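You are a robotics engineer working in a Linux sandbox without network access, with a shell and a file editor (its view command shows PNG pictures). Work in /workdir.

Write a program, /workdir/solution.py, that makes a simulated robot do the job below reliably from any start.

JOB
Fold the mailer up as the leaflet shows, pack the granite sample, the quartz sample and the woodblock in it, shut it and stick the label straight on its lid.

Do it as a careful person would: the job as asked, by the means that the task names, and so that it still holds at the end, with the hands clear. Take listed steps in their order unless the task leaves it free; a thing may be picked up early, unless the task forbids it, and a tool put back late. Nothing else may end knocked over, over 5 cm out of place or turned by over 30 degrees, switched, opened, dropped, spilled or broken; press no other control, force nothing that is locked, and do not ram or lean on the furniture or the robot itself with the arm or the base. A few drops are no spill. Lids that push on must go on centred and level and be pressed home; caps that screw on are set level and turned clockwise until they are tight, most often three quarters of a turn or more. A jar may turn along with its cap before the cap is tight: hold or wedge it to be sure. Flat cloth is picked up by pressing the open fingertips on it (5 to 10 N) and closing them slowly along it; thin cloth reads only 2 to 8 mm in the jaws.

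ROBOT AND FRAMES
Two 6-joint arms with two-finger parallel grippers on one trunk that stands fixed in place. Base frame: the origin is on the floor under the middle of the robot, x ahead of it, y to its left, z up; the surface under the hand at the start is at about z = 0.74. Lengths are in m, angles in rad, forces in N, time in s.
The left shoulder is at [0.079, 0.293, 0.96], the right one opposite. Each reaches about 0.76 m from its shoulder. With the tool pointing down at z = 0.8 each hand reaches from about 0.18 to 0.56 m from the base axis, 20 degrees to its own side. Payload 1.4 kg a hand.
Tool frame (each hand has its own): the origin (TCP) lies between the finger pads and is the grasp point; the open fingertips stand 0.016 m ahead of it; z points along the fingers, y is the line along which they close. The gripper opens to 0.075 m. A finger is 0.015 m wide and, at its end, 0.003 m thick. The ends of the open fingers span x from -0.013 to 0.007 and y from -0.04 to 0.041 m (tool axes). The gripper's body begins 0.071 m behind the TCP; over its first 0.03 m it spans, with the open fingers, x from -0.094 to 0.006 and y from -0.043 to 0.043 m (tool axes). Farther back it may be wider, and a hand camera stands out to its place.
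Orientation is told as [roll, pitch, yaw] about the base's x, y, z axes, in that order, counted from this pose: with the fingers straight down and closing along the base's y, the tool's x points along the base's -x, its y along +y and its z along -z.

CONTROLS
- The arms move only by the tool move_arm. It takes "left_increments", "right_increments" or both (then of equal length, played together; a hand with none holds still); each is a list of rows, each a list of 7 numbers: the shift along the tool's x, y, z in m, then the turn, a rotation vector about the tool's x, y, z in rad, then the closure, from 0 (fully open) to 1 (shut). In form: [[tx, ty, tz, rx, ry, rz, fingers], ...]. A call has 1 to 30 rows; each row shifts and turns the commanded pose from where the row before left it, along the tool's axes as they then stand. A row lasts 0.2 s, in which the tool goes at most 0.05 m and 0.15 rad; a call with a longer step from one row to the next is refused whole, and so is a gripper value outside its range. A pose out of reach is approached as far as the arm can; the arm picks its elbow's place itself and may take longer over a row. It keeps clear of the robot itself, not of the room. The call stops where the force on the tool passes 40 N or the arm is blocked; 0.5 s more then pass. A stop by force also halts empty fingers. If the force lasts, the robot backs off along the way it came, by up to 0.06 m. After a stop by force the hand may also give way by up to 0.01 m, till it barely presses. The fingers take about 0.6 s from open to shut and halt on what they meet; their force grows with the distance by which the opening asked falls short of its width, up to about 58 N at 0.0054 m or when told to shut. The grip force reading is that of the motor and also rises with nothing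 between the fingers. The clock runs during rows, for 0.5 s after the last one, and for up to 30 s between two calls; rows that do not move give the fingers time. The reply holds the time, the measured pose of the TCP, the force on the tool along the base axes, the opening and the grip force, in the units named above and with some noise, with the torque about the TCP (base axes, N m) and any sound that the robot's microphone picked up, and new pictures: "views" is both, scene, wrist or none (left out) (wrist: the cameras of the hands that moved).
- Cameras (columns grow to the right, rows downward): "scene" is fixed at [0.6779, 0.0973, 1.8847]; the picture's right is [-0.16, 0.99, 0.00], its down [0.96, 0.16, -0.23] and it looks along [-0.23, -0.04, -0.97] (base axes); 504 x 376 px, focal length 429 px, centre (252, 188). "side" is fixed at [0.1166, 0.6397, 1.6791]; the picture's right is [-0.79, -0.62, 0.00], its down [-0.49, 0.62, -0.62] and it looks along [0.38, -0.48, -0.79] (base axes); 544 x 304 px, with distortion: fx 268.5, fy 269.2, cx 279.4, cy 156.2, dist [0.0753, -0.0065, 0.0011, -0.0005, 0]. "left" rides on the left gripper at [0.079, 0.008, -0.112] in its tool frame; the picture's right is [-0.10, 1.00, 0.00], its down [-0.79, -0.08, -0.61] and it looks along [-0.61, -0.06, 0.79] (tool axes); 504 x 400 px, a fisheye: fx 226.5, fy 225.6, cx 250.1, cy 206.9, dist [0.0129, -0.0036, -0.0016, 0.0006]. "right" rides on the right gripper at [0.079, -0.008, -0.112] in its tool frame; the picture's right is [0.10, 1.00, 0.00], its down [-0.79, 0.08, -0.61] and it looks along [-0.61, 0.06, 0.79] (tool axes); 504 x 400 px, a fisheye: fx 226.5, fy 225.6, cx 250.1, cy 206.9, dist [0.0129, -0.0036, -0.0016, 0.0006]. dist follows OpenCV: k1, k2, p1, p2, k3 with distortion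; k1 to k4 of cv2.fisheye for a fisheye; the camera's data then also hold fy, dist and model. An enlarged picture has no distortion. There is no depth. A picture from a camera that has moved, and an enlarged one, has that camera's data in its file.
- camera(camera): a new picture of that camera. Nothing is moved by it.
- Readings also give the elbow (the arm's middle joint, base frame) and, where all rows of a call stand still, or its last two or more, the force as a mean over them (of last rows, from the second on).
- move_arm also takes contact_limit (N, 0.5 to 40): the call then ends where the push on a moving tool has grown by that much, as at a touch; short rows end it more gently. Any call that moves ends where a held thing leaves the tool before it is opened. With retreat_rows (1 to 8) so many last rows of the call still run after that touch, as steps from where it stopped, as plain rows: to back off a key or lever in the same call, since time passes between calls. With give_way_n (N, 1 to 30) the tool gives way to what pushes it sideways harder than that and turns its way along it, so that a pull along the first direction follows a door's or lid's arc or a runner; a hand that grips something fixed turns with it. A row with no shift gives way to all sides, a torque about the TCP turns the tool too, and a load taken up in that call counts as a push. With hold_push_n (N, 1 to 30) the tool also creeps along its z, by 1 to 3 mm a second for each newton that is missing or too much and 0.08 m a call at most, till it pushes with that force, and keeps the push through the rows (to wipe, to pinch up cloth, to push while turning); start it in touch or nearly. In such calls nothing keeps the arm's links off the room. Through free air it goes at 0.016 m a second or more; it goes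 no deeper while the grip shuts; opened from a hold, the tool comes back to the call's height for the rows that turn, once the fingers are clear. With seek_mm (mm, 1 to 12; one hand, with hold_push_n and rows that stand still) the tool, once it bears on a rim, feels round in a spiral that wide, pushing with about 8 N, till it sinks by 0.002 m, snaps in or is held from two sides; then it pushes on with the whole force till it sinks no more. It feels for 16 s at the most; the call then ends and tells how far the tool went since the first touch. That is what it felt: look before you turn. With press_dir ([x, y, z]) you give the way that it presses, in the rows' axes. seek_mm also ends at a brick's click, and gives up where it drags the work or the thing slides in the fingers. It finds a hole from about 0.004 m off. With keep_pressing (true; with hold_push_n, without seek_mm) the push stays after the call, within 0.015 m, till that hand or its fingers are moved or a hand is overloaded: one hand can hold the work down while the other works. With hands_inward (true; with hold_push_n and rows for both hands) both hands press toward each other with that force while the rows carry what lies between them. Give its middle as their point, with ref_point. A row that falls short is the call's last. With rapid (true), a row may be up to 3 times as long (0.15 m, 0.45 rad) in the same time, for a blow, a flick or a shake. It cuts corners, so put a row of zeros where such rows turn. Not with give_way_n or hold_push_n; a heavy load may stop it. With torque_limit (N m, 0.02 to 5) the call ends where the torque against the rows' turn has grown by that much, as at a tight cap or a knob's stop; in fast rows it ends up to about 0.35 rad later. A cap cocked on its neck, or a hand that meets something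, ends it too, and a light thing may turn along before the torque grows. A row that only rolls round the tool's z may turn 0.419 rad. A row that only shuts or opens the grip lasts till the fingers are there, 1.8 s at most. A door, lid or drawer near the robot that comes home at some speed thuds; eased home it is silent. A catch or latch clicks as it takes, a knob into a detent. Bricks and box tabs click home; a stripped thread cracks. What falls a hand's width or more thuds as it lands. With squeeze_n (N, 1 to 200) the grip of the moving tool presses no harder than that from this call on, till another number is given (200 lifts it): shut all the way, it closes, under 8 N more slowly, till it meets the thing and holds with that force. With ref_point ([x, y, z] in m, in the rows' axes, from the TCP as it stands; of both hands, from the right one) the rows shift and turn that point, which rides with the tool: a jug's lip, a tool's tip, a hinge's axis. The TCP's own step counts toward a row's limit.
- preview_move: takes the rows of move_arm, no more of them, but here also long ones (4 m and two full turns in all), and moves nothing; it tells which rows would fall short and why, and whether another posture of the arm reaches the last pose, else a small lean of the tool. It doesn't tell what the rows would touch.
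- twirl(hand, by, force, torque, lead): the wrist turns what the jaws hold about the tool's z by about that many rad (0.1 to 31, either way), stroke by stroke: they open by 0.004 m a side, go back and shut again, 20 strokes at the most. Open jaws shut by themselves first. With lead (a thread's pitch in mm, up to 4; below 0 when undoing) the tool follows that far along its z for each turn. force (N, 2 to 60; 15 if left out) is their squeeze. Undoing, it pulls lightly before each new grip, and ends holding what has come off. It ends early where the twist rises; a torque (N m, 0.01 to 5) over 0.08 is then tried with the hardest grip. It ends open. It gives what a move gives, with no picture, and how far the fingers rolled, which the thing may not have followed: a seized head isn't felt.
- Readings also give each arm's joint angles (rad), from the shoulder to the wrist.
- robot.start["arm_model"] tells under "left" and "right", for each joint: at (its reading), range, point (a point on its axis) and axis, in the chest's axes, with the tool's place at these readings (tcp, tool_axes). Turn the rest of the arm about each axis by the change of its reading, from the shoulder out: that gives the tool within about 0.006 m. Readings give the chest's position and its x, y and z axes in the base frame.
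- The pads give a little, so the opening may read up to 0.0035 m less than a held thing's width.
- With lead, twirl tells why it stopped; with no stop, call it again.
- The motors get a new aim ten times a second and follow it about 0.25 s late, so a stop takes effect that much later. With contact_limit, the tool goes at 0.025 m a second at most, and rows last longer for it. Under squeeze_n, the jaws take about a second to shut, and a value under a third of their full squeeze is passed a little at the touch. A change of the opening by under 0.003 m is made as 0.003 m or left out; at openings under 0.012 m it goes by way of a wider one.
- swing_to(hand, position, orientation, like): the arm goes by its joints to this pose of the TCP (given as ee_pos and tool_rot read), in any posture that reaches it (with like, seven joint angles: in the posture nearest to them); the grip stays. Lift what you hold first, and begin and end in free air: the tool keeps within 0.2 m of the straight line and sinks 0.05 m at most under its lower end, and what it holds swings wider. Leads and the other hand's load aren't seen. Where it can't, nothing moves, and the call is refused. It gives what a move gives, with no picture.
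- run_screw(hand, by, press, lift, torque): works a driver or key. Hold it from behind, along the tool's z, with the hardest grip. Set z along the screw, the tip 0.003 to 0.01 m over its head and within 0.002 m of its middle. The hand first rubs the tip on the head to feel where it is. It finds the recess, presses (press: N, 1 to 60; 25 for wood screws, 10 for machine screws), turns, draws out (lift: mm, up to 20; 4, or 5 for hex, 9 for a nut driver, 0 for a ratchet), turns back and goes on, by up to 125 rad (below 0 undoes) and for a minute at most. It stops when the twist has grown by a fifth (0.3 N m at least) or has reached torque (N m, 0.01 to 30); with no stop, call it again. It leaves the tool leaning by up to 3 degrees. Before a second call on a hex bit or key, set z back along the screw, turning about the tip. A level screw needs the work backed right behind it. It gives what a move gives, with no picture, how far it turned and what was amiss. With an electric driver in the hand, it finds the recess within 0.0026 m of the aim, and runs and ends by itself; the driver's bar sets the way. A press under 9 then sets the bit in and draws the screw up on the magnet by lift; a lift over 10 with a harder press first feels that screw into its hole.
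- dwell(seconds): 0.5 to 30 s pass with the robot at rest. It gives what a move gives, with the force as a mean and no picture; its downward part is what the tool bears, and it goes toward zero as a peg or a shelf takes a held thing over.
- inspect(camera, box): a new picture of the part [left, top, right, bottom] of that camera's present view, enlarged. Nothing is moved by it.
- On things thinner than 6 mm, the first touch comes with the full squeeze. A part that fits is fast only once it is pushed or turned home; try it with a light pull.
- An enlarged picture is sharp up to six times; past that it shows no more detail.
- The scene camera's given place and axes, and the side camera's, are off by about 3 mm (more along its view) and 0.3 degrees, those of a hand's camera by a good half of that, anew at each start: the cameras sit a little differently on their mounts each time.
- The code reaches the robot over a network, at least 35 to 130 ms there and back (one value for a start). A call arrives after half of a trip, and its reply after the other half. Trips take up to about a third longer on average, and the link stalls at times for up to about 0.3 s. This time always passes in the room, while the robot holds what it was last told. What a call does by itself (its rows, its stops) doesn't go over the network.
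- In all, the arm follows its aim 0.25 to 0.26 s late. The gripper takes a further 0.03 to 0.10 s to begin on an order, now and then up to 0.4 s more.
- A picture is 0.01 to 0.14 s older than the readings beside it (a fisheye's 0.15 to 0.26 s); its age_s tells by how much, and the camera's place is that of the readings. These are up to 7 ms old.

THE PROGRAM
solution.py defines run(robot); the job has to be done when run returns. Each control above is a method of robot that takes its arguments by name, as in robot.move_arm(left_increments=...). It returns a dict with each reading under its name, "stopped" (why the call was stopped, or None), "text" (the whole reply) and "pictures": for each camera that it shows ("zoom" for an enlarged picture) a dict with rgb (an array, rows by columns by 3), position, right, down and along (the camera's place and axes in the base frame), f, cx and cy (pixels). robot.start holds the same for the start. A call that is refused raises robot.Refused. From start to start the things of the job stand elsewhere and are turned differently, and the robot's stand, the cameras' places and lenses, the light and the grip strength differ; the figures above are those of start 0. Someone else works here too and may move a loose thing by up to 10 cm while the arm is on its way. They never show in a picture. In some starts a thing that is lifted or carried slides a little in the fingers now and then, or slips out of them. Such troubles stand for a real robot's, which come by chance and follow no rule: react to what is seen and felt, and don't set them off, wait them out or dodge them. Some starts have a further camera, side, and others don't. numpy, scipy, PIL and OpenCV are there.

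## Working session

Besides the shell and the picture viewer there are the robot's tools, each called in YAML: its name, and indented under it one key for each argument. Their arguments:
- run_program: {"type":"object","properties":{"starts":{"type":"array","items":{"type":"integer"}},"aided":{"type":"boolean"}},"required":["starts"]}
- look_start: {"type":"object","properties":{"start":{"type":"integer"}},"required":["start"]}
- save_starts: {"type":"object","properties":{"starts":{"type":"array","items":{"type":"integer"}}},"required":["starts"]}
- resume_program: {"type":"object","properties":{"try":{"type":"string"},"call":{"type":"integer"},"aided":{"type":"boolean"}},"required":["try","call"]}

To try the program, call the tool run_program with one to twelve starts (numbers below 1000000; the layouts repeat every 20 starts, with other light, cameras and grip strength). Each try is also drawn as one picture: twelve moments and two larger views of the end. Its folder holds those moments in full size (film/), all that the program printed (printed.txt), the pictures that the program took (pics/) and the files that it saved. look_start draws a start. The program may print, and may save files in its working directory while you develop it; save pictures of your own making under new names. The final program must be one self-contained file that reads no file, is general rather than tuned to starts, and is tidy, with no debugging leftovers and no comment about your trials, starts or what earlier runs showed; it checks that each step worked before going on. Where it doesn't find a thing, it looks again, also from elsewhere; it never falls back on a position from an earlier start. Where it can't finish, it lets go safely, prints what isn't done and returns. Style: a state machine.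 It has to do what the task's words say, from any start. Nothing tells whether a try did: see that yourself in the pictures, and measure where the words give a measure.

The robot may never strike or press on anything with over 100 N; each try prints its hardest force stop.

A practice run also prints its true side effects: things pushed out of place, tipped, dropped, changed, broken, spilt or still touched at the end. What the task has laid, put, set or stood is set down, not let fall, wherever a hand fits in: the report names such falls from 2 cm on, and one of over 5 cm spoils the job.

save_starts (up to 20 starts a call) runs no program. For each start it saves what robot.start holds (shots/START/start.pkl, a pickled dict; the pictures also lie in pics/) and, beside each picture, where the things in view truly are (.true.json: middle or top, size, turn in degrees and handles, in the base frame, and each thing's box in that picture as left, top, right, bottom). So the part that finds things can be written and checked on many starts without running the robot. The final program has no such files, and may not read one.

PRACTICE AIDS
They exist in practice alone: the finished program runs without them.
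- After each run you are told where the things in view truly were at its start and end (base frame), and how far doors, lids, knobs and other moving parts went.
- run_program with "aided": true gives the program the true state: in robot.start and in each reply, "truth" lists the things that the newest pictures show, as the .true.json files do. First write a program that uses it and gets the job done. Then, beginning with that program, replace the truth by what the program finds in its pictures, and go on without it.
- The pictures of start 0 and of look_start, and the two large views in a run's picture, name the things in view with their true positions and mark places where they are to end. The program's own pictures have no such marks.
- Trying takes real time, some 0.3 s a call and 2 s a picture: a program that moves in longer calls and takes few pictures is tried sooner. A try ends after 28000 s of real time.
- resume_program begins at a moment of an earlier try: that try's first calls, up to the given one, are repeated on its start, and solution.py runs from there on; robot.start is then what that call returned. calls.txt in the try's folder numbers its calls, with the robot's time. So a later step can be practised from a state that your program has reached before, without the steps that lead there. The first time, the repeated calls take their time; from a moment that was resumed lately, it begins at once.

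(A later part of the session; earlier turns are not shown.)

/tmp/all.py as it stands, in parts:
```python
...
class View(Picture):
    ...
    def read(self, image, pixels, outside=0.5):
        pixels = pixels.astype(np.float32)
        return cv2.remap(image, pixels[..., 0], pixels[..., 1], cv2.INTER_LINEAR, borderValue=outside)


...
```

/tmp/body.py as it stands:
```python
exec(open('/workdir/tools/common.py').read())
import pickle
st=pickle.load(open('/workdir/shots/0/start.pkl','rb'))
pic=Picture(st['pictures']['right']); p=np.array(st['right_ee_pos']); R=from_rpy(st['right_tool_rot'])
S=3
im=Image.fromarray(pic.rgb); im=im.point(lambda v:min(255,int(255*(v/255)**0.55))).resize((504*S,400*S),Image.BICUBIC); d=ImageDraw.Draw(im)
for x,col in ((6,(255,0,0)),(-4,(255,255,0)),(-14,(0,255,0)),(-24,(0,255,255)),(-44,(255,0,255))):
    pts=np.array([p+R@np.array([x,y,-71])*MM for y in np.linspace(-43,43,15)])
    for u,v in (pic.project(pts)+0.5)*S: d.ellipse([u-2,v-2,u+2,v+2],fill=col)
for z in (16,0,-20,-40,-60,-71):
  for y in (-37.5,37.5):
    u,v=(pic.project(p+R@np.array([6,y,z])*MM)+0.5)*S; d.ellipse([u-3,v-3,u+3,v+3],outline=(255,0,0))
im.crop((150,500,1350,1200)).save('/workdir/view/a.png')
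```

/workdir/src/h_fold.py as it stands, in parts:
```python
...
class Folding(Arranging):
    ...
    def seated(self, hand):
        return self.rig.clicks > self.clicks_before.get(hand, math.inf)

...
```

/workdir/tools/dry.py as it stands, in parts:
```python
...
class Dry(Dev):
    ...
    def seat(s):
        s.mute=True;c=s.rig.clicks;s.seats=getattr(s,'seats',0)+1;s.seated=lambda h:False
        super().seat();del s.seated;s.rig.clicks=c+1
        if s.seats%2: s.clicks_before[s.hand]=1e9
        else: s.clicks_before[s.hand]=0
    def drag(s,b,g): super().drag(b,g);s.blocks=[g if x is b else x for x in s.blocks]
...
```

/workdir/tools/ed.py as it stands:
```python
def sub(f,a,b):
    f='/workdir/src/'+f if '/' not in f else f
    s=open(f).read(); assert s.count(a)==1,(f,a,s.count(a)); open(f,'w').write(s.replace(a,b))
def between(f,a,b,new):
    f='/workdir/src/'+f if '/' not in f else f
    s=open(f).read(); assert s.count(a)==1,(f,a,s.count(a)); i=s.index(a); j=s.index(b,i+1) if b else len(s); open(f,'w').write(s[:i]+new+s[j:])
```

```bash
cd /workdir && python3 - <<'E'
exec(open('/workdir/tools/ed.py').read())
between('./tools/dry.py','    def seat(s):','    def drag(','''    def seated(s,h): return getattr(s,'rolls',{}).get(h,0)>=3
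    def roll_in(s):
        s.rolls={**getattr(s,'rolls',{})};n=s.rolls.get(s.hand,0)
        s.fat=n>0;r=super().roll_in();s.rolls[s.hand]=n+1;return r
    def work(s,act=(),helper=(),rest=0,**o):
        super().work(act,helper,rest,**o);a=s.arms[s.hand]
        if getattr(s,'fat',0) and o.get('squeeze_n',200)<20: a.reading={**a.reading,s.hand+'_width':0.01}
''')
E
(timeout 250 python3 tools/dry.py 3 10 stop=shut times=1 > /tmp/o1.txt 2>&1 & timeout 250 python3 tools/dry.py 6 14 stop=shut > /tmp/o2.txt 2>&1; wait; cut -c1-400 /tmp/o1.txt /tmp/o2.txt | head -50)
```

```text
-- 3
plan 1, clear 15, clear 0, to_middle 14, start_front 0, front_wall 45, ears 46, ears 46, straighten 0, sides 32, sides 31, to_last_place 0, nudge_front 21, back_wall 30, first_side 213, second_side 233, pack 27, pack 26, pack 24, pack 0, wings 47, wings 41, tuck 24 919
-- 10
plan 1, clear 14, clear 12, clear 0, to_middle 67, start_front 0, front_wall 44, ears 46, ears 46, straighten 0, sides 33, sides 31, to_last_place 10, nudge_front 21, back_wall 30, first_side 213, second_side 233, pack 28, pack 25, pack 24, pack 0, wings 47, wings 40, tuck 24 993
-- 6
   pry:1503<start_front:1553 r n=30 bodyr'=-0@16
 1004
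-- 14
 1005
```

```bash
cd /workdir && rm -rf old/src_ctx20a && cp -r src old/src_ctx20a
```

```text
(no output)
```

run_program:
  starts: [160,161,162,164,166,167,168,169,170,171,173,179]
  aided: true

```text
start 160: the program ran to its end; ended at 1042 s after 538 calls; force stops 0; side effects: none; picture: runs/066_start160/film.png
truly, at the start (base frame, m): mailer middle [0.404, 0.047, 0.741], turned -116.0 degrees; granite sample middle [0.302, 0.351, 0.749], turned 43.0 degrees; mailer inside top [0.407, 0.045, 0.743], turned -116.0 degrees; quartz sample middle [0.417, 0.337, 0.749], turned 120.0 degrees; woodblock middle [0.51, -0.247, 0.749], turned -13.0 degrees; label middle [0.694, -0.269, 0.815], turned -117.0 degrees; mailer left front ear middle [0.379, 0.199, 0.741], turned to -0.0 degrees (shut 90.0, open 0.0); mailer front wall middle [0.323, 0.086, 0.741], turned to 0.0 degrees (shut 90.0, open 0.0); mailer left outer wall middle [0.463, 0.168, 0.741], turned to -0.0 degrees (shut 90.0, open 0.0); mailer left wall top middle [0.478, 0.199, 0.741], turned to 0.0 degrees (shut 90.0, open 0.0); mailer left inner wall middle [0.493, 0.23, 0.741], turned to 0.0 degrees (shut 90.0, open 0.0); mailer left back ear middle [0.539, 0.121, 0.741], turned to 0.0 degrees (shut 90.0, open 0.0); mailer right front ear middle [0.268, -0.027, 0.741], turned to -0.0 degrees (shut 90.0, open 0.0); mailer back wall middle [0.485, 0.007, 0.741], turned to -0.0 degrees (shut 90.0, open 0.0); mailer right outer wall middle [0.344, -0.075, 0.741], turned to -0.0 degrees (shut 90.0, open 0.0); mailer right wall top middle [0.329, -0.106, 0.741], turned to 0.0 degrees (shut 90.0, open 0.0)
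truly, at the end (base frame, m): mailer middle [0.399, 0.06, 0.741], turned -87.0 degrees; granite sample middle [0.399, 0.058, 0.752], turned 92.0 degrees; mailer inside top [0.403, 0.06, 0.743], turned -87.0 degrees; quartz sample middle [0.399, 0.114, 0.752], turned 96.0 degrees; woodblock middle [0.409, 0.006, 0.752], turned -89.0 degrees; label middle [0.694, -0.269, 0.815], turned -117.0 degrees; mailer left wall top middle [0.394, 0.16, 0.805], turned to 85.6 degrees (shut 90.0, open 0.0); mailer left front ear middle [0.361, 0.158, 0.772], turned to 89.5 degrees (shut 90.0, open 0.0); mailer left lid wing middle [0.391, 0.149, 0.809], turned to 97.2 degrees (shut 90.0, open 0.0); mailer left outer wall middle [0.394, 0.163, 0.773], turned to 89.6 degrees (shut 90.0, open 0.0); mailer left inner wall middle [0.394, 0.156, 0.774], turned to 93.8 degrees (shut 90.0, open 0.0); mailer left back ear middle [0.426, 0.162, 0.772], turned to 89.5 degrees (shut 90.0, open 0.0); mailer tuck flap middle [0.348, 0.057, 0.827], turned to 103.2 degrees (shut 90.0, open 0.0)
truly, parts that move: mailer left front ear turns from 90 (shut) to 0 (open) degrees: -0 at the start, -23 to 161.5 on the way, 89.5 at the end; mailer front wall turns from 90 (shut) to 0 (open) degrees: 0 at the start, 0 to 144.7 on the way, 89.2 at the end; mailer left outer wall turns from 90 (shut) to 0 (open) degrees: -0 at the start, -0 to 90.4 on the way, 89.6 at the end; mailer left wall top turns from 90 (shut) to 0 (open) degrees: 0 at the start, 0 to 99.6 on the way, 85.6 at the end; mailer left inner wall turns from 90 (shut) to 0 (open) degrees: 0 at the start, -1.6 to 105.6 on the way, 93.8 at the end; mailer left back ear turns from 90 (shut) to 0 (open) degrees: 0 at the start, 0 to 159.5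 on the way, 89.5 at the end; mailer right front ear turns from 90 (shut) to 0 (open) degrees: -0 at the start, -24.1 to 155.3 on the way, 89.5 at the end; mailer back wall turns from 90 (shut) to 0 (open) degrees: -0 at the start, -0 to 91.2 on the way, 90.2 at the end
start_front: a move was stopped on its way
front_wall: the front panel is folded by 56 degrees only
shut: the tuck flap has slipped out of the jaws
shut: the tuck flap has come down on the front wall
shut: the lid hangs too low for its flap to be tucked in
shut: the lid hangs too low for its flap to be tucked in
Not done: the job stops at the step shut.

start 161: the program ran to its end; ended at 1109 s after 573 calls; force stops 1, the hardest at 40 N; side effects: none; picture: runs/066_start161/film.png
truly, at the start (base frame, m): mailer middle [0.349, 0.118, 0.741], turned -74.0 degrees; granite sample middle [0.379, 0.472, 0.749], turned 8.0 degrees; mailer inside top [0.353, 0.119, 0.743], turned -74.0 degrees; quartz sample middle [0.514, 0.456, 0.749], turned 43.0 degrees; woodblock middle [0.255, -0.219, 0.749], turned 59.0 degrees; label middle [0.392, -0.309, 0.815], turned -99.0 degrees; mailer right front ear middle [0.298, -0.028, 0.741], turned to -0.0 degrees (shut 90.0, open 0.0); mailer left wall top middle [0.303, 0.281, 0.741], turned to 0.0 degrees (shut 90.0, open 0.0); mailer left outer wall middle [0.312, 0.248, 0.741], turned to -0.0 degrees (shut 90.0, open 0.0); mailer left inner wall middle [0.293, 0.314, 0.741], turned to 0.0 degrees (shut 90.0, open 0.0); mailer right outer wall middle [0.386, -0.012, 0.741], turned to -0.0 degrees (shut 90.0, open 0.0); mailer front wall middle [0.262, 0.093, 0.741], turned to 0.0 degrees (shut 90.0, open 0.0); mailer right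 wall top middle [0.395, -0.046, 0.741], turned to 0.0 degrees (shut 90.0, open 0.0); mailer left back ear middle [0.4, 0.263, 0.741], turned to 0.0 degrees (shut 90.0, open 0.0); mailer right inner wall middle [0.405, -0.079, 0.741], turned to 0.0 degrees (shut 90.0, open 0.0); mailer left front ear middle [0.229, 0.215, 0.741], turned to -0.0 degrees (shut 90.0, open 0.0)
truly, at the end (base frame, m): mailer middle [0.374, 0.053, 0.741], turned -92.0 degrees; granite sample middle [0.375, 0.055, 0.752], turned -93.0 degrees; mailer inside top [0.378, 0.053, 0.743], turned -92.0 degrees; quartz sample middle [0.375, 0.106, 0.752], turned 90.0 degrees; woodblock middle [0.377, 0.0, 0.752], turned 85.0 degrees; label middle [0.378, 0.025, 0.804], turned -91.0 degrees; label feeder middle [0.435, -0.315, 0.777], turned -99.0 degrees; mailer left front ear middle [0.344, 0.154, 0.772], turned to 89.5 degrees (shut 90.0, open 0.0); mailer left wall top middle [0.377, 0.153, 0.805], turned to 83.9 degrees (shut 90.0, open 0.0); mailer left outer wall middle [0.377, 0.157, 0.773], turned to 89.6 degrees (shut 90.0, open 0.0); mailer left inner wall middle [0.377, 0.149, 0.774], turned to 95.5 degrees (shut 90.0, open 0.0); mailer left lid wing middle [0.377, 0.143, 0.779], turned to 94.7 degrees (shut 90.0, open 0.0); mailer left back ear middle [0.409, 0.152, 0.771], turned to 89.5 degrees (shut 90.0, open 0.0)
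truly, parts that move: mailer right front ear turns from 90 (shut) to 0 (open) degrees: -0 at the start, -20.7 to 160.4 on the way, 89.5 at the end; mailer left wall top turns from 90 (shut) to 0 (open) degrees: 0 at the start, 0 to 99.3 on the way, 83.9 at the end; mailer left outer wall turns from 90 (shut) to 0 (open) degrees: -0 at the start, -0 to 90.5 on the way, 89.6 at the end; mailer left inner wall turns from 90 (shut) to 0 (open) degrees: 0 at the start, -1.6 to 110.1 on the way, 95.5 at the end; mailer right outer wall turns from 90 (shut) to 0 (open) degrees: -0 at the start, -2.1 to 89.8 on the way, 89.6 at the end; mailer front wall turns from 90 (shut) to 0 (open) degrees: 0 at the start, 0 to 143.8 on the way, 89.2 at the end; mailer right wall top turns from 90 (shut) to 0 (open) degrees: 0 at the start, 0 to 95.2 on the way, 82.2 at the end; mailer left back ear turns from 90 (shut) to 0 (open) degrees: 0 at the start, 0 to 160.9 on the way, 89.5 at the end
ears: the right front ear panel is folded by 30 degrees only
ears: a move was stopped on its way
shut: the tuck flap has slipped out of the jaws
shut: the tuck flap has slipped out of the jaws

start 162: the program ran to its end; ended at 919 s after 447 calls; force stops 0; side effects: none; picture: runs/066_start162/film.png
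truly, at the start (base frame, m): mailer middle [0.415, 0.061, 0.741], turned -70.0 degrees; granite sample middle [0.54, 0.474, 0.749], turned 45.0 degrees; mailer inside top [0.418, 0.063, 0.743], turned -70.0 degrees; quartz sample middle [0.612, 0.325, 0.749], turned 15.0 degrees; woodblock middle [0.342, -0.261, 0.749], turned -23.0 degrees; label middle [0.596, -0.253, 0.815], turned -88.0 degrees; mailer right front ear middle [0.374, -0.087, 0.741], turned to -0.0 degrees (shut 90.0, open 0.0); mailer front wall middle [0.33, 0.031, 0.741], turned to 0.0 degrees (shut 90.0, open 0.0); mailer right outer wall middle [0.46, -0.066, 0.741], turned to -0.0 degrees (shut 90.0, open 0.0); mailer right wall top middle [0.472, -0.098, 0.741], turned to 0.0 degrees (shut 90.0, open 0.0); mailer right inner wall middle [0.484, -0.131, 0.741], turned to 0.0 degrees (shut 90.0, open 0.0); mailer right back ear middle [0.541, -0.027, 0.741], turned to 0.0 degrees (shut 90.0, open 0.0); mailer left front ear middle [0.288, 0.15, 0.741], turned to -0.0 degrees (shut 90.0, open 0.0); mailer back wall middle [0.5, 0.092, 0.741], turned to -0.0 degrees (shut 90.0, open 0.0); mailer left inner wall middle [0.345, 0.254, 0.741], turned to 0.0 degrees (shut 90.0, open 0.0); mailer left outer wall middle [0.369, 0.188, 0.741], turned to -0.0 degrees (shut 90.0, open 0.0)
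truly, at the end (base frame, m): mailer middle [0.384, 0.053, 0.741], turned -91.0 degrees; granite sample middle [0.387, 0.106, 0.752], turned 93.0 degrees; mailer inside top [0.388, 0.053, 0.743], turned -91.0 degrees; quartz sample middle [0.387, 0.052, 0.752], turned 89.0 degrees; woodblock middle [0.386, 0.0, 0.752], turned -95.0 degrees; label middle [0.386, 0.03, 0.804], turned -92.0 degrees; mailer left front ear middle [0.353, 0.154, 0.772], turned to 89.5 degrees (shut 90.0, open 0.0); mailer left wall top middle [0.386, 0.153, 0.805], turned to 81.0 degrees (shut 90.0, open 0.0); mailer left outer wall middle [0.386, 0.157, 0.773], turned to 89.6 degrees (shut 90.0, open 0.0); mailer left inner wall middle [0.386, 0.15, 0.775], turned to 98.3 degrees (shut 90.0, open 0.0); mailer left lid wing middle [0.387, 0.145, 0.779], turned to 90.9 degrees (shut 90.0, open 0.0); mailer left back ear middle [0.418, 0.153, 0.771], turned to 89.5 degrees (shut 90.0, open 0.0)
truly, parts that move: mailer right front ear turns from 90 (shut) to 0 (open) degrees: -0 at the start, -22 to 153.7 on the way, 89.5 at the end; mailer front wall turns from 90 (shut) to 0 (open) degrees: 0 at the start, 0 to 144.2 on the way, 89.3 at the end; mailer right outer wall turns from 90 (shut) to 0 (open) degrees: -0 at the start, -3.2 to 90 on the way, 89.6 at the end; mailer right wall top turns from 90 (shut) to 0 (open) degrees: 0 at the start, 0 to 98.9 on the way, 81.7 at the end; mailer right inner wall turns from 90 (shut) to 0 (open) degrees: 0 at the start, -0.5 to 110.7 on the way, 97.7 at the end; mailer right back ear turns from 90 (shut) to 0 (open) degrees: 0 at the start, 0 to 160.5 on the way, 89.5 at the end; mailer left front ear turns from 90 (shut) to 0 (open) degrees: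 -0 at the start, -21.9 to 157.7 on the way, 89.5 at the end; mailer back wall turns from 90 (shut) to 0 (open) degrees: -0 at the start, -0 to 91.2 on the way, 91 at the end

start 164: the program ran to its end; ended at 984 s after 495 calls; force stops 0; side effects: none; picture: runs/066_start164/film.png
truly, at the start (base frame, m): mailer middle [0.474, -0.094, 0.741], turned 31.0 degrees; granite sample middle [0.406, 0.335, 0.749], turned 153.0 degrees; mailer inside top [0.472, -0.091, 0.743], turned 31.0 degrees; quartz sample middle [0.504, 0.324, 0.749], turned -141.0 degrees; woodblock middle [0.451, -0.375, 0.749], turned 160.0 degrees; label middle [0.636, -0.391, 0.815], turned -65.0 degrees; mailer left outer wall middle [0.358, -0.164, 0.741], turned to -0.0 degrees (shut 90.0, open 0.0); mailer left wall top middle [0.329, -0.182, 0.741], turned to -0.0 degrees (shut 90.0, open 0.0); mailer tuck flap middle [0.337, 0.132, 0.741], turned to -0.0 degrees (shut 90.0, open 0.0); mailer left inner wall middle [0.299, -0.2, 0.741], turned to -0.0 degrees (shut 90.0, open 0.0); mailer lid middle [0.381, 0.059, 0.741], turned to -0.0 degrees (shut 90.0, open 0.0); mailer left front ear middle [0.412, -0.236, 0.741], turned to -0.0 degrees (shut 90.0, open 0.0); mailer left lid wing middle [0.282, 0.0, 0.741], turned to 0.0 degrees (shut 90.0, open 0.0); mailer left back ear middle [0.32, -0.083, 0.741], turned to 0.0 degrees (shut 90.0, open 0.0); mailer back wall middle [0.427, -0.017, 0.741], turned to -0.0 degrees (shut 90.0, open 0.0); mailer right lid wing middle [0.48, 0.12, 0.741], turned to 0.0 degrees (shut 90.0, open 0.0)
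truly, at the end (base frame, m): mailer middle [0.377, 0.007, 0.741], turned -92.0 degrees; granite sample middle [0.381, 0.005, 0.752], turned 88.0 degrees; mailer inside top [0.381, 0.007, 0.743], turned -92.0 degrees; quartz sample middle [0.384, 0.057, 0.752], turned -88.0 degrees; woodblock middle [0.379, -0.047, 0.752], turned 86.0 degrees; label middle [0.376, -0.023, 0.804], turned -91.0 degrees; mailer left front ear middle [0.347, 0.108, 0.772], turned to 89.5 degrees (shut 90.0, open 0.0); mailer left wall top middle [0.38, 0.107, 0.805], turned to 83.7 degrees (shut 90.0, open 0.0); mailer left outer wall middle [0.38, 0.11, 0.773], turned to 89.6 degrees (shut 90.0, open 0.0); mailer right wall top middle [0.374, -0.093, 0.805], turned to 82.9 degrees (shut 90.0, open 0.0); mailer right front ear middle [0.341, -0.092, 0.772], turned to 89.5 degrees (shut 90.0, open 0.0); mailer left inner wall middle [0.38, 0.103, 0.774], turned to 95.6 degrees (shut 90.0, open 0.0); mailer left lid wing middle [0.38, 0.096, 0.779], turned to 95.5 degrees (shut 90.0, open 0.0); mailer right outer wall middle [0.374, -0.097, 0.773], turned to 89.6 degrees (shut 90.0, open 0.0); mailer right inner wall middle [0.374, -0.09, 0.774], turned to 96.4 degrees (shut 90.0, open 0.0); mailer left back ear middle [0.412, 0.106, 0.771], turned to 89.5 degrees (shut 90.0, open 0.0)
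truly, parts that move: mailer left outer wall turns from 90 (shut) to 0 (open) degrees: -0 at the start, -0.1 to 90.4 on the way, 89.6 at the end; mailer left wall top turns from 90 (shut) to 0 (open) degrees: -0 at the start, -0 to 97.6 on the way, 83.7 at the end; mailer tuck flap turns from 90 (shut) to 0 (open) degrees: -0 at the start, -0 to 126.1 on the way, 88.2 at the end; mailer left inner wall turns from 90 (shut) to 0 (open) degrees: -0 at the start, -0.5 to 104.8 on the way, 95.6 at the end; mailer lid turns from 90 (shut) to 0 (open) degrees: -0 at the start, -14.3 to 91.5 on the way, 91.4 at the end; mailer left front ear turns from 90 (shut) to 0 (open) degrees: -0 at the start, -7.6 to 156.2 on the way, 89.5 at the end; mailer left lid wing turns from 90 (shut) to 0 (open) degrees: 0 at the start, 0 to 161.7 on the way, 95.5 at the end; mailer left back ear turns from 90 (shut) to 0 (open) degrees: 0 at the start, 0 to 162.8 on the way, 89.5 at the end
pack: the sample no longer lies where it was

start 166: the program ran to its end; ended at 1127 s after 563 calls; force stops 0; side effects: none; picture: runs/066_start166/film.png
truly, at the start (base frame, m): mailer middle [0.49, -0.028, 0.741], turned 14.0 degrees; granite sample middle [0.292, 0.241, 0.749], turned 68.0 degrees; mailer inside top [0.489, -0.024, 0.743], turned 14.0 degrees; quartz sample middle [0.397, 0.41, 0.749], turned 116.0 degrees; woodblock middle [0.269, -0.184, 0.749], turned 28.0 degrees; label middle [0.44, -0.254, 0.815], turned -98.0 degrees; mailer left lid wing middle [0.334, 0.118, 0.741], turned to 0.0 degrees (shut 90.0, open 0.0); mailer left back ear middle [0.346, 0.027, 0.741], turned to 0.0 degrees (shut 90.0, open 0.0); mailer lid middle [0.446, 0.146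, 0.741], turned to -0.0 degrees (shut 90.0, open 0.0); mailer tuck flap middle [0.425, 0.229, 0.741], turned to -0.0 degrees (shut 90.0, open 0.0); mailer back wall middle [0.468, 0.06, 0.741], turned to -0.0 degrees (shut 90.0, open 0.0); mailer left outer wall middle [0.359, -0.061, 0.741], turned to -0.0 degrees (shut 90.0, open 0.0); mailer left wall top middle [0.325, -0.07, 0.741], turned to 0.0 degrees (shut 90.0, open 0.0); mailer left inner wall middle [0.292, -0.078, 0.741], turned to 0.0 degrees (shut 90.0, open 0.0); mailer right lid wing middle [0.558, 0.175, 0.741], turned to 0.0 degrees (shut 90.0, open 0.0); label feeder middle [0.483, -0.26, 0.777], turned -98.0 degrees
truly, at the end (base frame, m): mailer middle [0.395, 0.057, 0.741], turned -93.0 degrees; granite sample middle [0.393, 0.056, 0.752], turned 87.0 degrees; mailer inside top [0.399, 0.057, 0.743], turned -93.0 degrees; quartz sample middle [0.4, 0.11, 0.752], turned 91.0 degrees; woodblock middle [0.397, 0.004, 0.752], turned -95.0 degrees; label middle [0.396, 0.035, 0.804], turned -93.0 degrees; label feeder middle [0.483, -0.26, 0.777], turned -98.0 degrees; mailer left front ear middle [0.367, 0.159, 0.772], turned to 89.5 degrees (shut 90.0, open 0.0); mailer left wall top middle [0.4, 0.158, 0.805], turned to 80.7 degrees (shut 90.0, open 0.0); mailer left outer wall middle [0.4, 0.161, 0.773], turned to 89.6 degrees (shut 90.0, open 0.0); mailer left inner wall middle [0.4, 0.154, 0.775], turned to 98.6 degrees (shut 90.0, open 0.0); mailer left lid wing middle [0.4, 0.147, 0.779], turned to 94.7 degrees (shut 90.0, open 0.0); mailer left back ear middle [0.432, 0.156, 0.771], turned to 89.5 degrees (shut 90.0, open 0.0)
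truly, parts that move: mailer left lid wing turns from 90 (shut) to 0 (open) degrees: 0 at the start, 0 to 159.6 on the way, 94.7 at the end; mailer left back ear turns from 90 (shut) to 0 (open) degrees: 0 at the start, 0 to 161.9 on the way, 89.5 at the end; mailer lid turns from 90 (shut) to 0 (open) degrees: -0 at the start, -12 to 91.4 on the way, 91.1 at the end; mailer tuck flap turns from 90 (shut) to 0 (open) degrees: -0 at the start, -0.9 to 133.9 on the way, 88.5 at the end; mailer back wall turns from 90 (shut) to 0 (open) degrees: -0 at the start, -0 to 91.2 on the way, 91.2 at the end; mailer left outer wall turns from 90 (shut) to 0 (open) degrees: -0 at the start, -0 to 90.4 on the way, 89.6 at the end; mailer left wall top turns from 90 (shut) to 0 (open) degrees: 0 at the start, -0.2 to 99.4 on the way, 80.7 at the end; mailer left inner wall turns from 90 (shut) to 0 (open) degrees: 0 at the start, -1.6 to 110.7 on the way, 98.6 at the end
sides: the left side does not come up
pack: a move was stopped on its way

start 167: the program ran to its end; ended at 1008 s after 492 calls; force stops 0; side effects: none; picture: runs/066_start167/film.png
truly, at the start (base frame, m): mailer middle [0.469, 0.162, 0.741], turned -138.0 degrees; granite sample middle [0.524, 0.361, 0.749], turned 75.0 degrees; mailer inside top [0.471, 0.159, 0.743], turned -138.0 degrees; quartz sample middle [0.349, 0.425, 0.749], turned -122.0 degrees; woodblock middle [0.387, -0.16, 0.749], turned 75.0 degrees; label middle [0.479, -0.271, 0.815], turned -88.0 degrees; mailer front wall middle [0.408, 0.229, 0.741], turned to 0.0 degrees (shut 90.0, open 0.0); mailer right front ear middle [0.315, 0.143, 0.741], turned to -0.0 degrees (shut 90.0, open 0.0); mailer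 right outer wall middle [0.369, 0.071, 0.741], turned to -0.0 degrees (shut 90.0, open 0.0); mailer left front ear middle [0.502, 0.313, 0.741], turned to -0.0 degrees (shut 90.0, open 0.0); mailer right wall top middle [0.343, 0.047, 0.741], turned to 0.0 degrees (shut 90.0, open 0.0); mailer right inner wall middle [0.318, 0.024, 0.741], turned to 0.0 degrees (shut 90.0, open 0.0); label feeder middle [0.522, -0.269, 0.777], turned -88.0 degrees; mailer left outer wall middle [0.568, 0.253, 0.741], turned to -0.0 degrees (shut 90.0, open 0.0); mailer back wall middle [0.53, 0.095, 0.741], turned to -0.0 degrees (shut 90.0, open 0.0); mailer right back ear middle [0.436, 0.011, 0.741], turned to 0.0 degrees (shut 90.0, open 0.0)
truly, at the end (base frame, m): mailer middle [0.382, 0.061, 0.741], turned -93.0 degrees; granite sample middle [0.379, 0.062, 0.752], turned 87.0 degrees; mailer inside top [0.386, 0.061, 0.743], turned -93.0 degrees; quartz sample middle [0.387, 0.113, 0.752], turned -89.0 degrees; woodblock middle [0.385, 0.007, 0.752], turned 86.0 degrees; label middle [0.382, 0.037, 0.804], turned -93.0 degrees; mailer left front ear middle [0.354, 0.163, 0.772], turned to 89.5 degrees (shut 90.0, open 0.0); mailer left wall top middle [0.387, 0.162, 0.805], turned to 86.3 degrees (shut 90.0, open 0.0); mailer left outer wall middle [0.387, 0.165, 0.773], turned to 89.6 degrees (shut 90.0, open 0.0); mailer left inner wall middle [0.387, 0.158, 0.774], turned to 93.0 degrees (shut 90.0, open 0.0); mailer left lid wing middle [0.387, 0.152, 0.779], turned to 94.1 degrees (shut 90.0, open 0.0); label feeder middle [0.522, -0.269, 0.777], turned -88.0 degrees; mailer left back ear middle [0.419, 0.16, 0.771], turned to 89.5 degrees (shut 90.0, open 0.0);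 mailer front wall middle [0.323, 0.064, 0.773], turned to 89.3 degrees (shut 90.0, open 0.0); mailer tuck flap middle [0.326, 0.064, 0.772], turned to 88.3 degrees (shut 90.0, open 0.0)
truly, parts that move: mailer front wall turns from 90 (shut) to 0 (open) degrees: 0 at the start, -0.1 to 144.2 on the way, 89.3 at the end; mailer right front ear turns from 90 (shut) to 0 (open) degrees: -0 at the start, -22 to 157.2 on the way, 89.5 at the end; mailer right outer wall turns from 90 (shut) to 0 (open) degrees: -0 at the start, -4.8 to 89.9 on the way, 89.6 at the end; mailer left front ear turns from 90 (shut) to 0 (open) degrees: -0 at the start, -8.9 to 156.6 on the way, 89.5 at the end; mailer right wall top turns from 90 (shut) to 0 (open) degrees: 0 at the start, 0 to 96.7 on the way, 81 at the end; mailer right inner wall turns from 90 (shut) to 0 (open) degrees: 0 at the start, -0.4 to 109 on the way, 98.4 at the end; mailer left outer wall turns from 90 (shut) to 0 (open) degrees: -0 at the start, -0 to 90.8 on the way, 89.6 at the end; mailer back wall turns from 90 (shut) to 0 (open) degrees: -0 at the start, -0 to 91.2 on the way, 91.1 at the end

start 168: the program ran to its end; ended at 917 s after 455 calls; force stops 0; side effects: none; picture: runs/066_start168/film.png
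truly, at the start (base frame, m): mailer middle [0.34, 0.088, 0.741], turned -82.0 degrees; granite sample middle [0.36, 0.367, 0.749], turned 77.0 degrees; mailer inside top [0.344, 0.089, 0.743], turned -82.0 degrees; quartz sample middle [0.473, 0.328, 0.749], turned -34.0 degrees; woodblock middle [0.359, -0.371, 0.749], turned 57.0 degrees; label middle [0.479, -0.316, 0.815], turned -82.0 degrees; mailer right front ear middle [0.269, -0.049, 0.741], turned to -0.0 degrees (shut 90.0, open 0.0); mailer right outer wall middle [0.359, -0.045, 0.741], turned to -0.0 degrees (shut 90.0, open 0.0); mailer right wall top middle [0.363, -0.08, 0.741], turned to 0.0 degrees (shut 90.0, open 0.0); mailer left front ear middle [0.234, 0.201, 0.741], turned to -0.0 degrees (shut 90.0, open 0.0); mailer front wall middle [0.25, 0.076, 0.741], turned to -0.0 degrees (shut 90.0, open 0.0); mailer left outer wall middle [0.321, 0.222, 0.741], turned to -0.0 degrees (shut 90.0, open 0.0); mailer right inner wall middle [0.368, -0.114, 0.741], turned to 0.0 degrees (shut 90.0, open 0.0); mailer left wall top middle [0.316, 0.256, 0.741], turned to 0.0 degrees (shut 90.0, open 0.0); mailer left back ear middle [0.41, 0.226, 0.741], turned to 0.0 degrees (shut 90.0, open 0.0); mailer left inner wall middle [0.311, 0.29, 0.741], turned to 0.0 degrees (shut 90.0, open 0.0)
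truly, at the end (base frame, m): mailer middle [0.376, 0.072, 0.741], turned -94.0 degrees; granite sample middle [0.377, 0.071, 0.752], turned 87.0 degrees; mailer inside top [0.38, 0.072, 0.743], turned -94.0 degrees; quartz sample middle [0.384, 0.121, 0.752], turned -92.0 degrees; woodblock middle [0.373, 0.017, 0.752], turned 82.0 degrees; label middle [0.379, 0.049, 0.804], turned -94.0 degrees; mailer left front ear middle [0.35, 0.174, 0.772], turned to 89.5 degrees (shut 90.0, open 0.0); mailer left wall top middle [0.383, 0.172, 0.805], turned to 82.2 degrees (shut 90.0, open 0.0); mailer left outer wall middle [0.383, 0.175, 0.773], turned to 89.6 degrees (shut 90.0, open 0.0); mailer left inner wall middle [0.383, 0.168, 0.774], turned to 97.0 degrees (shut 90.0, open 0.0); mailer left lid wing middle [0.383, 0.162, 0.779], turned to 94.4 degrees (shut 90.0, open 0.0); label feeder middle [0.521, -0.31, 0.777], turned -82.0 degrees; mailer left back ear middle [0.415, 0.17, 0.771], turned to 89.5 degrees (shut 90.0, open 0.0); mailer front wall middle [0.317, 0.076, 0.773], turned to 89.3 degrees (shut 90.0, open 0.0); mailer tuck flap middle [0.32, 0.076, 0.772], turned to 88.4 degrees (shut 90.0, open 0.0); mailer lid middle [0.376, 0.072, 0.802], turned to 91.2 degrees (shut 90.0, open 0.0)
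truly, parts that move: mailer right front ear turns from 90 (shut) to 0 (open) degrees: -0 at the start, -21.9 to 155.7 on the way, 89.5 at the end; mailer right outer wall turns from 90 (shut) to 0 (open) degrees: -0 at the start, -3.9 to 90.4 on the way, 89.6 at the end; mailer right wall top turns from 90 (shut) to 0 (open) degrees: 0 at the start, 0 to 99.6 on the way, 83 at the end; mailer left front ear turns from 90 (shut) to 0 (open) degrees: -0 at the start, -21.7 to 161.2 on the way, 89.5 at the end; mailer front wall turns from 90 (shut) to 0 (open) degrees: -0 at the start, -0 to 144.2 on the way, 89.3 at the end; mailer left outer wall turns from 90 (shut) to 0 (open) degrees: -0 at the start, -0 to 90.4 on the way, 89.6 at the end; mailer right inner wall turns from 90 (shut) to 0 (open) degrees: 0 at the start, -0.4 to 110 on the way, 96.4 at the end; mailer left wall top turns from 90 (shut) to 0 (open) degrees: 0 at the start, 0 to 99.5 on the way, 82.2 at the end

start 169: the program ran to its end; ended at 1090 s after 543 calls; force stops 2, the hardest at 40 N; side effects: none; picture: runs/066_start169/film.png
truly, at the start (base frame, m): mailer middle [0.451, 0.098, 0.741], turned -47.0 degrees; granite sample middle [0.338, 0.438, 0.749], turned -150.0 degrees; mailer inside top [0.454, 0.101, 0.743], turned -47.0 degrees; quartz sample middle [0.46, 0.427, 0.749], turned 153.0 degrees; woodblock middle [0.455, -0.282, 0.749], turned 39.0 degrees; label middle [0.532, -0.187, 0.815], turned -95.0 degrees; mailer left inner wall middle [0.313, 0.248, 0.741], turned to 0.0 degrees (shut 90.0, open 0.0); mailer left wall top middle [0.336, 0.223, 0.741], turned to 0.0 degrees (shut 90.0, open 0.0); mailer left outer wall middle [0.36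, 0.197, 0.741], turned to -0.0 degrees (shut 90.0, open 0.0); mailer left front ear middle [0.3, 0.13, 0.741], turned to -0.0 degrees (shut 90.0, open 0.0); mailer left back ear middle [0.431, 0.251, 0.741], turned to 0.0 degrees (shut 90.0, open 0.0); mailer left lid wing middle [0.505, 0.305, 0.741], turned to 0.0 degrees (shut 90.0, open 0.0); mailer front wall middle [0.385, 0.037, 0.741], turned to 0.0 degrees (shut 90.0, open 0.0); mailer back wall middle [0.518, 0.159, 0.741], turned to -0.0 degrees (shut 90.0, open 0.0); mailer lid middle [0.583, 0.22, 0.741], turned to -0.0 degrees (shut 90.0, open 0.0); mailer right outer wall middle [0.543, -0.001, 0.741], turned to -0.0 degrees (shut 90.0, open 0.0)
truly, at the end (base frame, m): mailer middle [0.381, 0.049, 0.741], turned -90.0 degrees; granite sample middle [0.382, 0.1, 0.752], turned -88.0 degrees; mailer inside top [0.385, 0.049, 0.743], turned -90.0 degrees; quartz sample middle [0.383, 0.049, 0.752], turned 90.0 degrees; woodblock middle [0.383, -0.004, 0.752], turned 86.0 degrees; label middle [0.383, 0.026, 0.804], turned -90.0 degrees; mailer left wall top middle [0.382, 0.149, 0.805], turned to 82.8 degrees (shut 90.0, open 0.0); mailer left front ear middle [0.349, 0.149, 0.772], turned to 89.5 degrees (shut 90.0, open 0.0); mailer left outer wall middle [0.382, 0.153, 0.773], turned to 89.6 degrees (shut 90.0, open 0.0); mailer left inner wall middle [0.382, 0.145, 0.774], turned to 96.5 degrees (shut 90.0, open 0.0); mailer left lid wing middle [0.382, 0.14, 0.779], turned to 92.1 degrees (shut 90.0, open 0.0); mailer left back ear middle [0.414, 0.149, 0.771], turned to 89.5 degrees (shut 90.0, open 0.0)
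truly, parts that move: mailer left inner wall turns from 90 (shut) to 0 (open) degrees: 0 at the start, -0.6 to 110.9 on the way, 96.5 at the end; mailer left wall top turns from 90 (shut) to 0 (open) degrees: 0 at the start, 0 to 99.3 on the way, 82.8 at the end; mailer left outer wall turns from 90 (shut) to 0 (open) degrees: -0 at the start, -0 to 90.4 on the way, 89.6 at the end; mailer left front ear turns from 90 (shut) to 0 (open) degrees: -0 at the start, -25.2 to 152.5 on the way, 89.5 at the end; mailer left back ear turns from 90 (shut) to 0 (open) degrees: 0 at the start, 0 to 161.4 on the way, 89.5 at the end; mailer left lid wing turns from 90 (shut) to 0 (open) degrees: 0 at the start, 0 to 155.3 on the way, 92.1 at the end; mailer front wall turns from 90 (shut) to 0 (open) degrees: 0 at the start, 0 to 145.4 on the way, 89.3 at the end; mailer back wall turns from 90 (shut) to 0 (open) degrees: -0 at the start, -0 to 91.2 on the way, 91.1 at the end
first_side: a move was stopped on its way

start 170: the program ran to its end; ended at 1023 s after 517 calls; force stops 0; side effects: none; picture: runs/066_start170/film.png
truly, at the start (base frame, m): mailer middle [0.453, 0.157, 0.741], turned 49.0 degrees; granite sample middle [0.602, 0.427, 0.749], turned -116.0 degrees; mailer inside top [0.45, 0.16, 0.743], turned 49.0 degrees; quartz sample middle [0.326, 0.417, 0.749], turned -109.0 degrees; woodblock middle [0.386, -0.279, 0.749], turned 125.0 degrees; label middle [0.546, -0.13, 0.815], turned -98.0 degrees; mailer left inner wall middle [0.318, 0.003, 0.741], turned to 0.0 degrees (shut 90.0, open 0.0); mailer left wall top middle [0.341, 0.029, 0.741], turned to 0.0 degrees (shut 90.0, open 0.0); mailer left outer wall middle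 [0.364, 0.055, 0.741], turned to -0.0 degrees (shut 90.0, open 0.0); mailer left front ear middle [0.437, 0.003, 0.741], turned to -0.0 degrees (shut 90.0, open 0.0); mailer left back ear middle [0.303, 0.121, 0.741], turned to 0.0 degrees (shut 90.0, open 0.0); mailer lid middle [0.318, 0.275, 0.741], turned to -0.0 degrees (shut 90.0, open 0.0); mailer tuck flap middle [0.253, 0.331, 0.741], turned to -0.0 degrees (shut 90.0, open 0.0); mailer left lid wing middle [0.241, 0.189, 0.741], turned to 0.0 degrees (shut 90.0, open 0.0); mailer back wall middle [0.384, 0.217, 0.741], turned to -0.0 degrees (shut 90.0, open 0.0); mailer right lid wing middle [0.393, 0.362, 0.741], turned to 0.0 degrees (shut 90.0, open 0.0)
truly, at the end (base frame, m): mailer middle [0.38, 0.088, 0.741], turned -91.0 degrees; granite sample middle [0.382, 0.086, 0.752], turned -91.0 degrees; mailer inside top [0.384, 0.088, 0.743], turned -91.0 degrees; quartz sample middle [0.387, 0.139, 0.752], turned -88.0 degrees; woodblock middle [0.382, 0.033, 0.752], turned 86.0 degrees; label middle [0.379, 0.065, 0.804], turned -91.0 degrees; mailer left front ear middle [0.349, 0.189, 0.772], turned to 89.5 degrees (shut 90.0, open 0.0); mailer left wall top middle [0.382, 0.188, 0.805], turned to 84.2 degrees (shut 90.0, open 0.0); mailer left outer wall middle [0.382, 0.192, 0.773], turned to 89.6 degrees (shut 90.0, open 0.0); mailer left inner wall middle [0.382, 0.184, 0.774], turned to 95.2 degrees (shut 90.0, open 0.0); mailer left lid wing middle [0.383, 0.178, 0.779], turned to 94.3 degrees (shut 90.0, open 0.0); mailer left back ear middle [0.414, 0.187, 0.771], turned to 89.5 degrees (shut 90.0, open 0.0); mailer front wall middle [0.321, 0.089, 0.773], turned to 89.4 degrees (shut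 90.0, open 0.0); mailer tuck flap middle [0.324, 0.089, 0.772], turned to 88.3 degrees (shut 90.0, open 0.0); mailer lid middle [0.381, 0.088, 0.802], turned to 91.3 degrees (shut 90.0, open 0.0)
truly, parts that move: mailer left inner wall turns from 90 (shut) to 0 (open) degrees: 0 at the start, -0.8 to 110.3 on the way, 95.2 at the end; mailer left wall top turns from 90 (shut) to 0 (open) degrees: 0 at the start, 0 to 99.6 on the way, 84.2 at the end; mailer left outer wall turns from 90 (shut) to 0 (open) degrees: -0 at the start, -0 to 90.4 on the way, 89.6 at the end; mailer left front ear turns from 90 (shut) to 0 (open) degrees: -0 at the start, -2.5 to 154.2 on the way, 89.5 at the end; mailer left back ear turns from 90 (shut) to 0 (open) degrees: 0 at the start, 0 to 166.9 on the way, 89.5 at the end; mailer lid turns from 90 (shut) to 0 (open) degrees: -0 at the start, -13.7 to 91.5 on the way, 91.3 at the end; mailer tuck flap turns from 90 (shut) to 0 (open) degrees: -0 at the start, -2 to 125.8 on the way, 88.3 at the end; mailer left lid wing turns from 90 (shut) to 0 (open) degrees: 0 at the start, 0 to 158.9 on the way, 94.3 at the end

start 171: the program ran to its end; ended at 939 s after 460 calls; force stops 0; side effects: none; picture: runs/066_start171/film.png
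truly, at the start (base frame, m): mailer middle [0.448, 0.02, 0.741], turned -151.0 degrees; granite sample middle [0.585, 0.385, 0.749], turned 67.0 degrees; mailer inside top [0.45, 0.016, 0.743], turned -151.0 degrees; quartz sample middle [0.432, 0.405, 0.749], turned -141.0 degrees; woodblock middle [0.369, -0.315, 0.749], turned 72.0 degrees; label middle [0.478, -0.414, 0.815], turned -81.0 degrees; mailer right wall top middle [0.299, -0.062, 0.741], turned to -0.0 degrees (shut 90.0, open 0.0); mailer right inner wall middle [0.269, -0.079, 0.741], turned to 0.0 degrees (shut 90.0, open 0.0); mailer right back ear middle [0.38, -0.119, 0.741], turned to 0.0 degrees (shut 90.0, open 0.0); mailer right outer wall middle [0.33, -0.045, 0.741], turned to -0.0 degrees (shut 90.0, open 0.0); mailer front wall middle [0.405, 0.099, 0.741], turned to 0.0 degrees (shut 90.0, open 0.0); mailer right lid wing middle [0.434, -0.194, 0.741], turned to 0.0 degrees (shut 90.0, open 0.0); mailer right front ear middle [0.294, 0.037, 0.741], turned to -0.0 degrees (shut 90.0, open 0.0); mailer left front ear middle [0.516, 0.159, 0.741], turned to -0.0 degrees (shut 90.0, open 0.0); mailer back wall middle [0.492, -0.06, 0.741], turned to -0.0 degrees (shut 90.0, open 0.0); mailer lid middle [0.534, -0.138, 0.741], turned to -0.0 degrees (shut 90.0, open 0.0)
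truly, at the end (base frame, m): mailer middle [0.386, 0.05, 0.741], turned -91.0 degrees; granite sample middle [0.387, 0.049, 0.752], turned 89.0 degrees; mailer inside top [0.39, 0.05, 0.743], turned -91.0 degrees; quartz sample middle [0.392, 0.099, 0.752], turned -88.0 degrees; woodblock middle [0.393, -0.003, 0.752], turned 86.0 degrees; label middle [0.387, 0.02, 0.804], turned -91.0 degrees; label feeder middle [0.52, -0.408, 0.777], turned -81.0 degrees; mailer left front ear middle [0.355, 0.15, 0.772], turned to 89.5 degrees (shut 90.0, open 0.0); mailer left wall top middle [0.388, 0.15, 0.805], turned to 85.9 degrees (shut 90.0, open 0.0); mailer left outer wall middle [0.388, 0.153, 0.773], turned to 89.6 degrees (shut 90.0, open 0.0); mailer left inner wall middle [0.388, 0.146, 0.774], turned to 93.4 degrees (shut 90.0, open 0.0); mailer left lid wing middle [0.388, 0.14, 0.779], turned to 93.4 degrees (shut 90.0, open 0.0); mailer left back ear middle [0.42, 0.149, 0.771], turned to 89.5 degrees (shut 90.0, open 0.0)
truly, parts that move: mailer right wall top turns from 90 (shut) to 0 (open) degrees: -0 at the start, -0 to 99.7 on the way, 81.9 at the end; mailer right inner wall turns from 90 (shut) to 0 (open) degrees: 0 at the start, -0.4 to 110 on the way, 97.5 at the end; mailer right back ear turns from 90 (shut) to 0 (open) degrees: 0 at the start, 0 to 159.6 on the way, 89.5 at the end; mailer right outer wall turns from 90 (shut) to 0 (open) degrees: -0 at the start, -3.1 to 90.4 on the way, 89.6 at the end; mailer front wall turns from 90 (shut) to 0 (open) degrees: 0 at the start, 0 to 142.3 on the way, 89.2 at the end; mailer right lid wing turns from 90 (shut) to 0 (open) degrees: 0 at the start, 0 to 158.5 on the way, 94.1 at the end;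 mailer right front ear turns from 90 (shut) to 0 (open) degrees: -0 at the start, -17.2 to 154.6 on the way, 89.5 at the end; mailer left front ear turns from 90 (shut) to 0 (open) degrees: -0 at the start, -16.5 to 158.1 on the way, 89.5 at the end

start 173: the program ran to its end; ended at 1008 s after 521 calls; force stops 1, the hardest at 40 N; side effects: none; picture: runs/066_start173/film.png
truly, at the start (base frame, m): mailer middle [0.451, 0.333, 0.741], turned 157.0 degrees; granite sample middle [0.544, 0.53, 0.749], turned -96.0 degrees; mailer inside top [0.45, 0.33, 0.743], turned 157.0 degrees; quartz sample middle [0.65, 0.425, 0.749], turned 12.0 degrees; woodblock middle [0.44, -0.259, 0.749], turned -174.0 degrees; label middle [0.656, -0.085, 0.815], turned -107.0 degrees; mailer right back ear middle [0.301, 0.3, 0.741], turned to 0.0 degrees (shut 90.0, open 0.0); mailer right outer wall middle [0.327, 0.385, 0.741], turned to -0.0 degrees (shut 90.0, open 0.0); mailer right wall top middle [0.295, 0.399, 0.741], turned to -0.0 degrees (shut 90.0, open 0.0); mailer right inner wall middle [0.263, 0.412, 0.741], turned to -0.0 degrees (shut 90.0, open 0.0); mailer back wall middle [0.416, 0.25, 0.741], turned to -0.0 degrees (shut 90.0, open 0.0); mailer right lid wing middle [0.276, 0.211, 0.741], turned to 0.0 degrees (shut 90.0, open 0.0); mailer right front ear middle [0.369, 0.464, 0.741], turned to -0.0 degrees (shut 90.0, open 0.0); mailer lid middle [0.382, 0.168, 0.741], turned to -0.0 degrees (shut 90.0, open 0.0); mailer front wall middle [0.486, 0.416, 0.741], turned to 0.0 degrees (shut 90.0, open 0.0); mailer tuck flap middle [0.349, 0.089, 0.741], turned to -0.0 degrees (shut 90.0, open 0.0)
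truly, at the end (base frame, m): mailer middle [0.379, 0.089, 0.741], turned -91.0 degrees; granite sample middle [0.381, 0.142, 0.752], turned -88.0 degrees; mailer inside top [0.383, 0.089, 0.743], turned -91.0 degrees; quartz sample middle [0.382, 0.089, 0.752], turned -92.0 degrees; woodblock middle [0.38, 0.035, 0.752], turned -94.0 degrees; label middle [0.381, 0.063, 0.804], turned -91.0 degrees; mailer left wall top middle [0.381, 0.189, 0.805], turned to 81.7 degrees (shut 90.0, open 0.0); mailer left front ear middle [0.348, 0.19, 0.772], turned to 89.5 degrees (shut 90.0, open 0.0); mailer left outer wall middle [0.381, 0.192, 0.773], turned to 89.6 degrees (shut 90.0, open 0.0); mailer left inner wall middle [0.381, 0.185, 0.774], turned to 97.5 degrees (shut 90.0, open 0.0); mailer left lid wing middle [0.381, 0.179, 0.779], turned to 94.0 degrees (shut 90.0, open 0.0); mailer left back ear middle [0.413, 0.189, 0.771], turned to 89.5 degrees (shut 90.0, open 0.0); mailer front wall middle [0.32, 0.09, 0.773], turned to 89.2 degrees (shut 90.0, open 0.0); mailer tuck flap middle [0.323, 0.09, 0.772], turned to 88.5 degrees (shut 90.0, open 0.0); mailer lid middle [0.379, 0.089, 0.802], turned to 91.1 degrees (shut 90.0, open 0.0)
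truly, parts that move: mailer right back ear turns from 90 (shut) to 0 (open) degrees: 0 at the start, 0 to 163 on the way, 89.5 at the end; mailer right outer wall turns from 90 (shut) to 0 (open) degrees: -0 at the start, -3.8 to 90 on the way, 89.6 at the end; mailer right wall top turns from 90 (shut) to 0 (open) degrees: -0 at the start, -0 to 97 on the way, 80.4 at the end; mailer right inner wall turns from 90 (shut) to 0 (open) degrees: -0 at the start, -0.3 to 110 on the way, 98.9 at the end; mailer back wall turns from 90 (shut) to 0 (open) degrees: -0 at the start, -0.2 to 91.2 on the way, 91.2 at the end; mailer right lid wing turns from 90 (shut) to 0 (open) degrees: 0 at the start, -0.3 to 161.1 on the way, 95.4 at the end; mailer right front ear turns from 90 (shut) to 0 (open) degrees: -0 at the start, -18.8 to 155.8 on the way, 89.5 at the end; mailer lid turns from 90 (shut) to 0 (open) degrees: -0 at the start, -13 to 91.5 on the way, 91.1 at the end

start 179: the program ran to its end; ended at 1064 s after 523 calls; force stops 0; side effects: none; picture: runs/066_start179/film.png
truly, at the start (base frame, m): mailer middle [0.417, 0.177, 0.741], turned 137.0 degrees; granite sample middle [0.337, 0.403, 0.749], turned 135.0 degrees; mailer inside top [0.414, 0.174, 0.743], turned 137.0 degrees; quartz sample middle [0.489, 0.382, 0.749], turned -50.0 degrees; woodblock middle [0.323, -0.201, 0.749], turned -46.0 degrees; label middle [0.493, -0.218, 0.815], turned -81.0 degrees; mailer tuck flap middle [0.235, -0.015, 0.741], turned to -0.0 degrees (shut 90.0, open 0.0); mailer right outer wall middle [0.319, 0.27, 0.741], turned to -0.0 degrees (shut 90.0, open 0.0); mailer right wall top middle [0.294, 0.294, 0.741], turned to 0.0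 degrees (shut 90.0, open 0.0); mailer lid middle [0.294, 0.046, 0.741], turned to -0.0 degrees (shut 90.0, open 0.0); mailer right front ear middle [0.387, 0.328, 0.741], turned to -0.0 degrees (shut 90.0, open 0.0); mailer right inner wall middle [0.269, 0.317, 0.741], turned to 0.0 degrees (shut 90.0, open 0.0); mailer right back ear middle [0.264, 0.199, 0.741], turned to 0.0 degrees (shut 90.0, open 0.0); mailer left lid wing middle [0.377, -0.033, 0.741], turned to 0.0 degrees (shut 90.0, open 0.0); mailer front wall middle [0.479, 0.242, 0.741], turned to 0.0 degrees (shut 90.0, open 0.0); mailer back wall middle [0.355, 0.111, 0.741], turned to -0.0 degrees (shut 90.0, open 0.0)
truly, at the end (base frame, m): mailer middle [0.375, 0.085, 0.741], turned -93.0 degrees; granite sample middle [0.375, 0.085, 0.752], turned 87.0 degrees; mailer inside top [0.378, 0.085, 0.743], turned -93.0 degrees; quartz sample middle [0.382, 0.137, 0.752], turned -90.0 degrees; woodblock middle [0.38, 0.032, 0.752], turned -93.0 degrees; label middle [0.377, 0.061, 0.804], turned -92.0 degrees; mailer left front ear middle [0.346, 0.186, 0.772], turned to 89.5 degrees (shut 90.0, open 0.0); mailer left wall top middle [0.379, 0.185, 0.805], turned to 81.6 degrees (shut 90.0, open 0.0); mailer left outer wall middle [0.379, 0.188, 0.773], turned to 89.6 degrees (shut 90.0, open 0.0); mailer left inner wall middle [0.379, 0.181, 0.774], turned to 97.6 degrees (shut 90.0, open 0.0); mailer left lid wing middle [0.379, 0.176, 0.779], turned to 92.3 degrees (shut 90.0, open 0.0); mailer left back ear middle [0.411, 0.183, 0.771], turned to 89.5 degrees (shut 90.0, open 0.0); mailer front wall middle [0.315, 0.088, 0.773], turned to 89.2 degrees (shut 90.0, open 0.0); mailer tuck flap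 middle [0.318, 0.087, 0.772], turned to 88.5 degrees (shut 90.0, open 0.0); mailer lid middle [0.375, 0.085, 0.802], turned to 91.1 degrees (shut 90.0, open 0.0); label feeder middle [0.536, -0.211, 0.777], turned -81.0 degrees
truly, parts that move: mailer tuck flap turns from 90 (shut) to 0 (open) degrees: -0 at the start, -2.1 to 134.3 on the way, 88.5 at the end; mailer right outer wall turns from 90 (shut) to 0 (open) degrees: -0 at the start, -4.3 to 90.3 on the way, 89.6 at the end; mailer right wall top turns from 90 (shut) to 0 (open) degrees: 0 at the start, 0 to 96.9 on the way, 81 at the end; mailer lid turns from 90 (shut) to 0 (open) degrees: -0 at the start, -13.7 to 91.4 on the way, 91.1 at the end; mailer right front ear turns from 90 (shut) to 0 (open) degrees: -0 at the start, -19.3 to 156.3 on the way, 89.5 at the end; mailer right inner wall turns from 90 (shut) to 0 (open) degrees: 0 at the start, -0.4 to 110.4 on the way, 98.3 at the end; mailer right back ear turns from 90 (shut) to 0 (open) degrees: 0 at the start, 0 to 160.3 on the way, 89.5 at the end; mailer left lid wing turns from 90 (shut) to 0 (open) degrees: 0 at the start, -0.3 to 155.5 on the way, 92.3 at the end
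```

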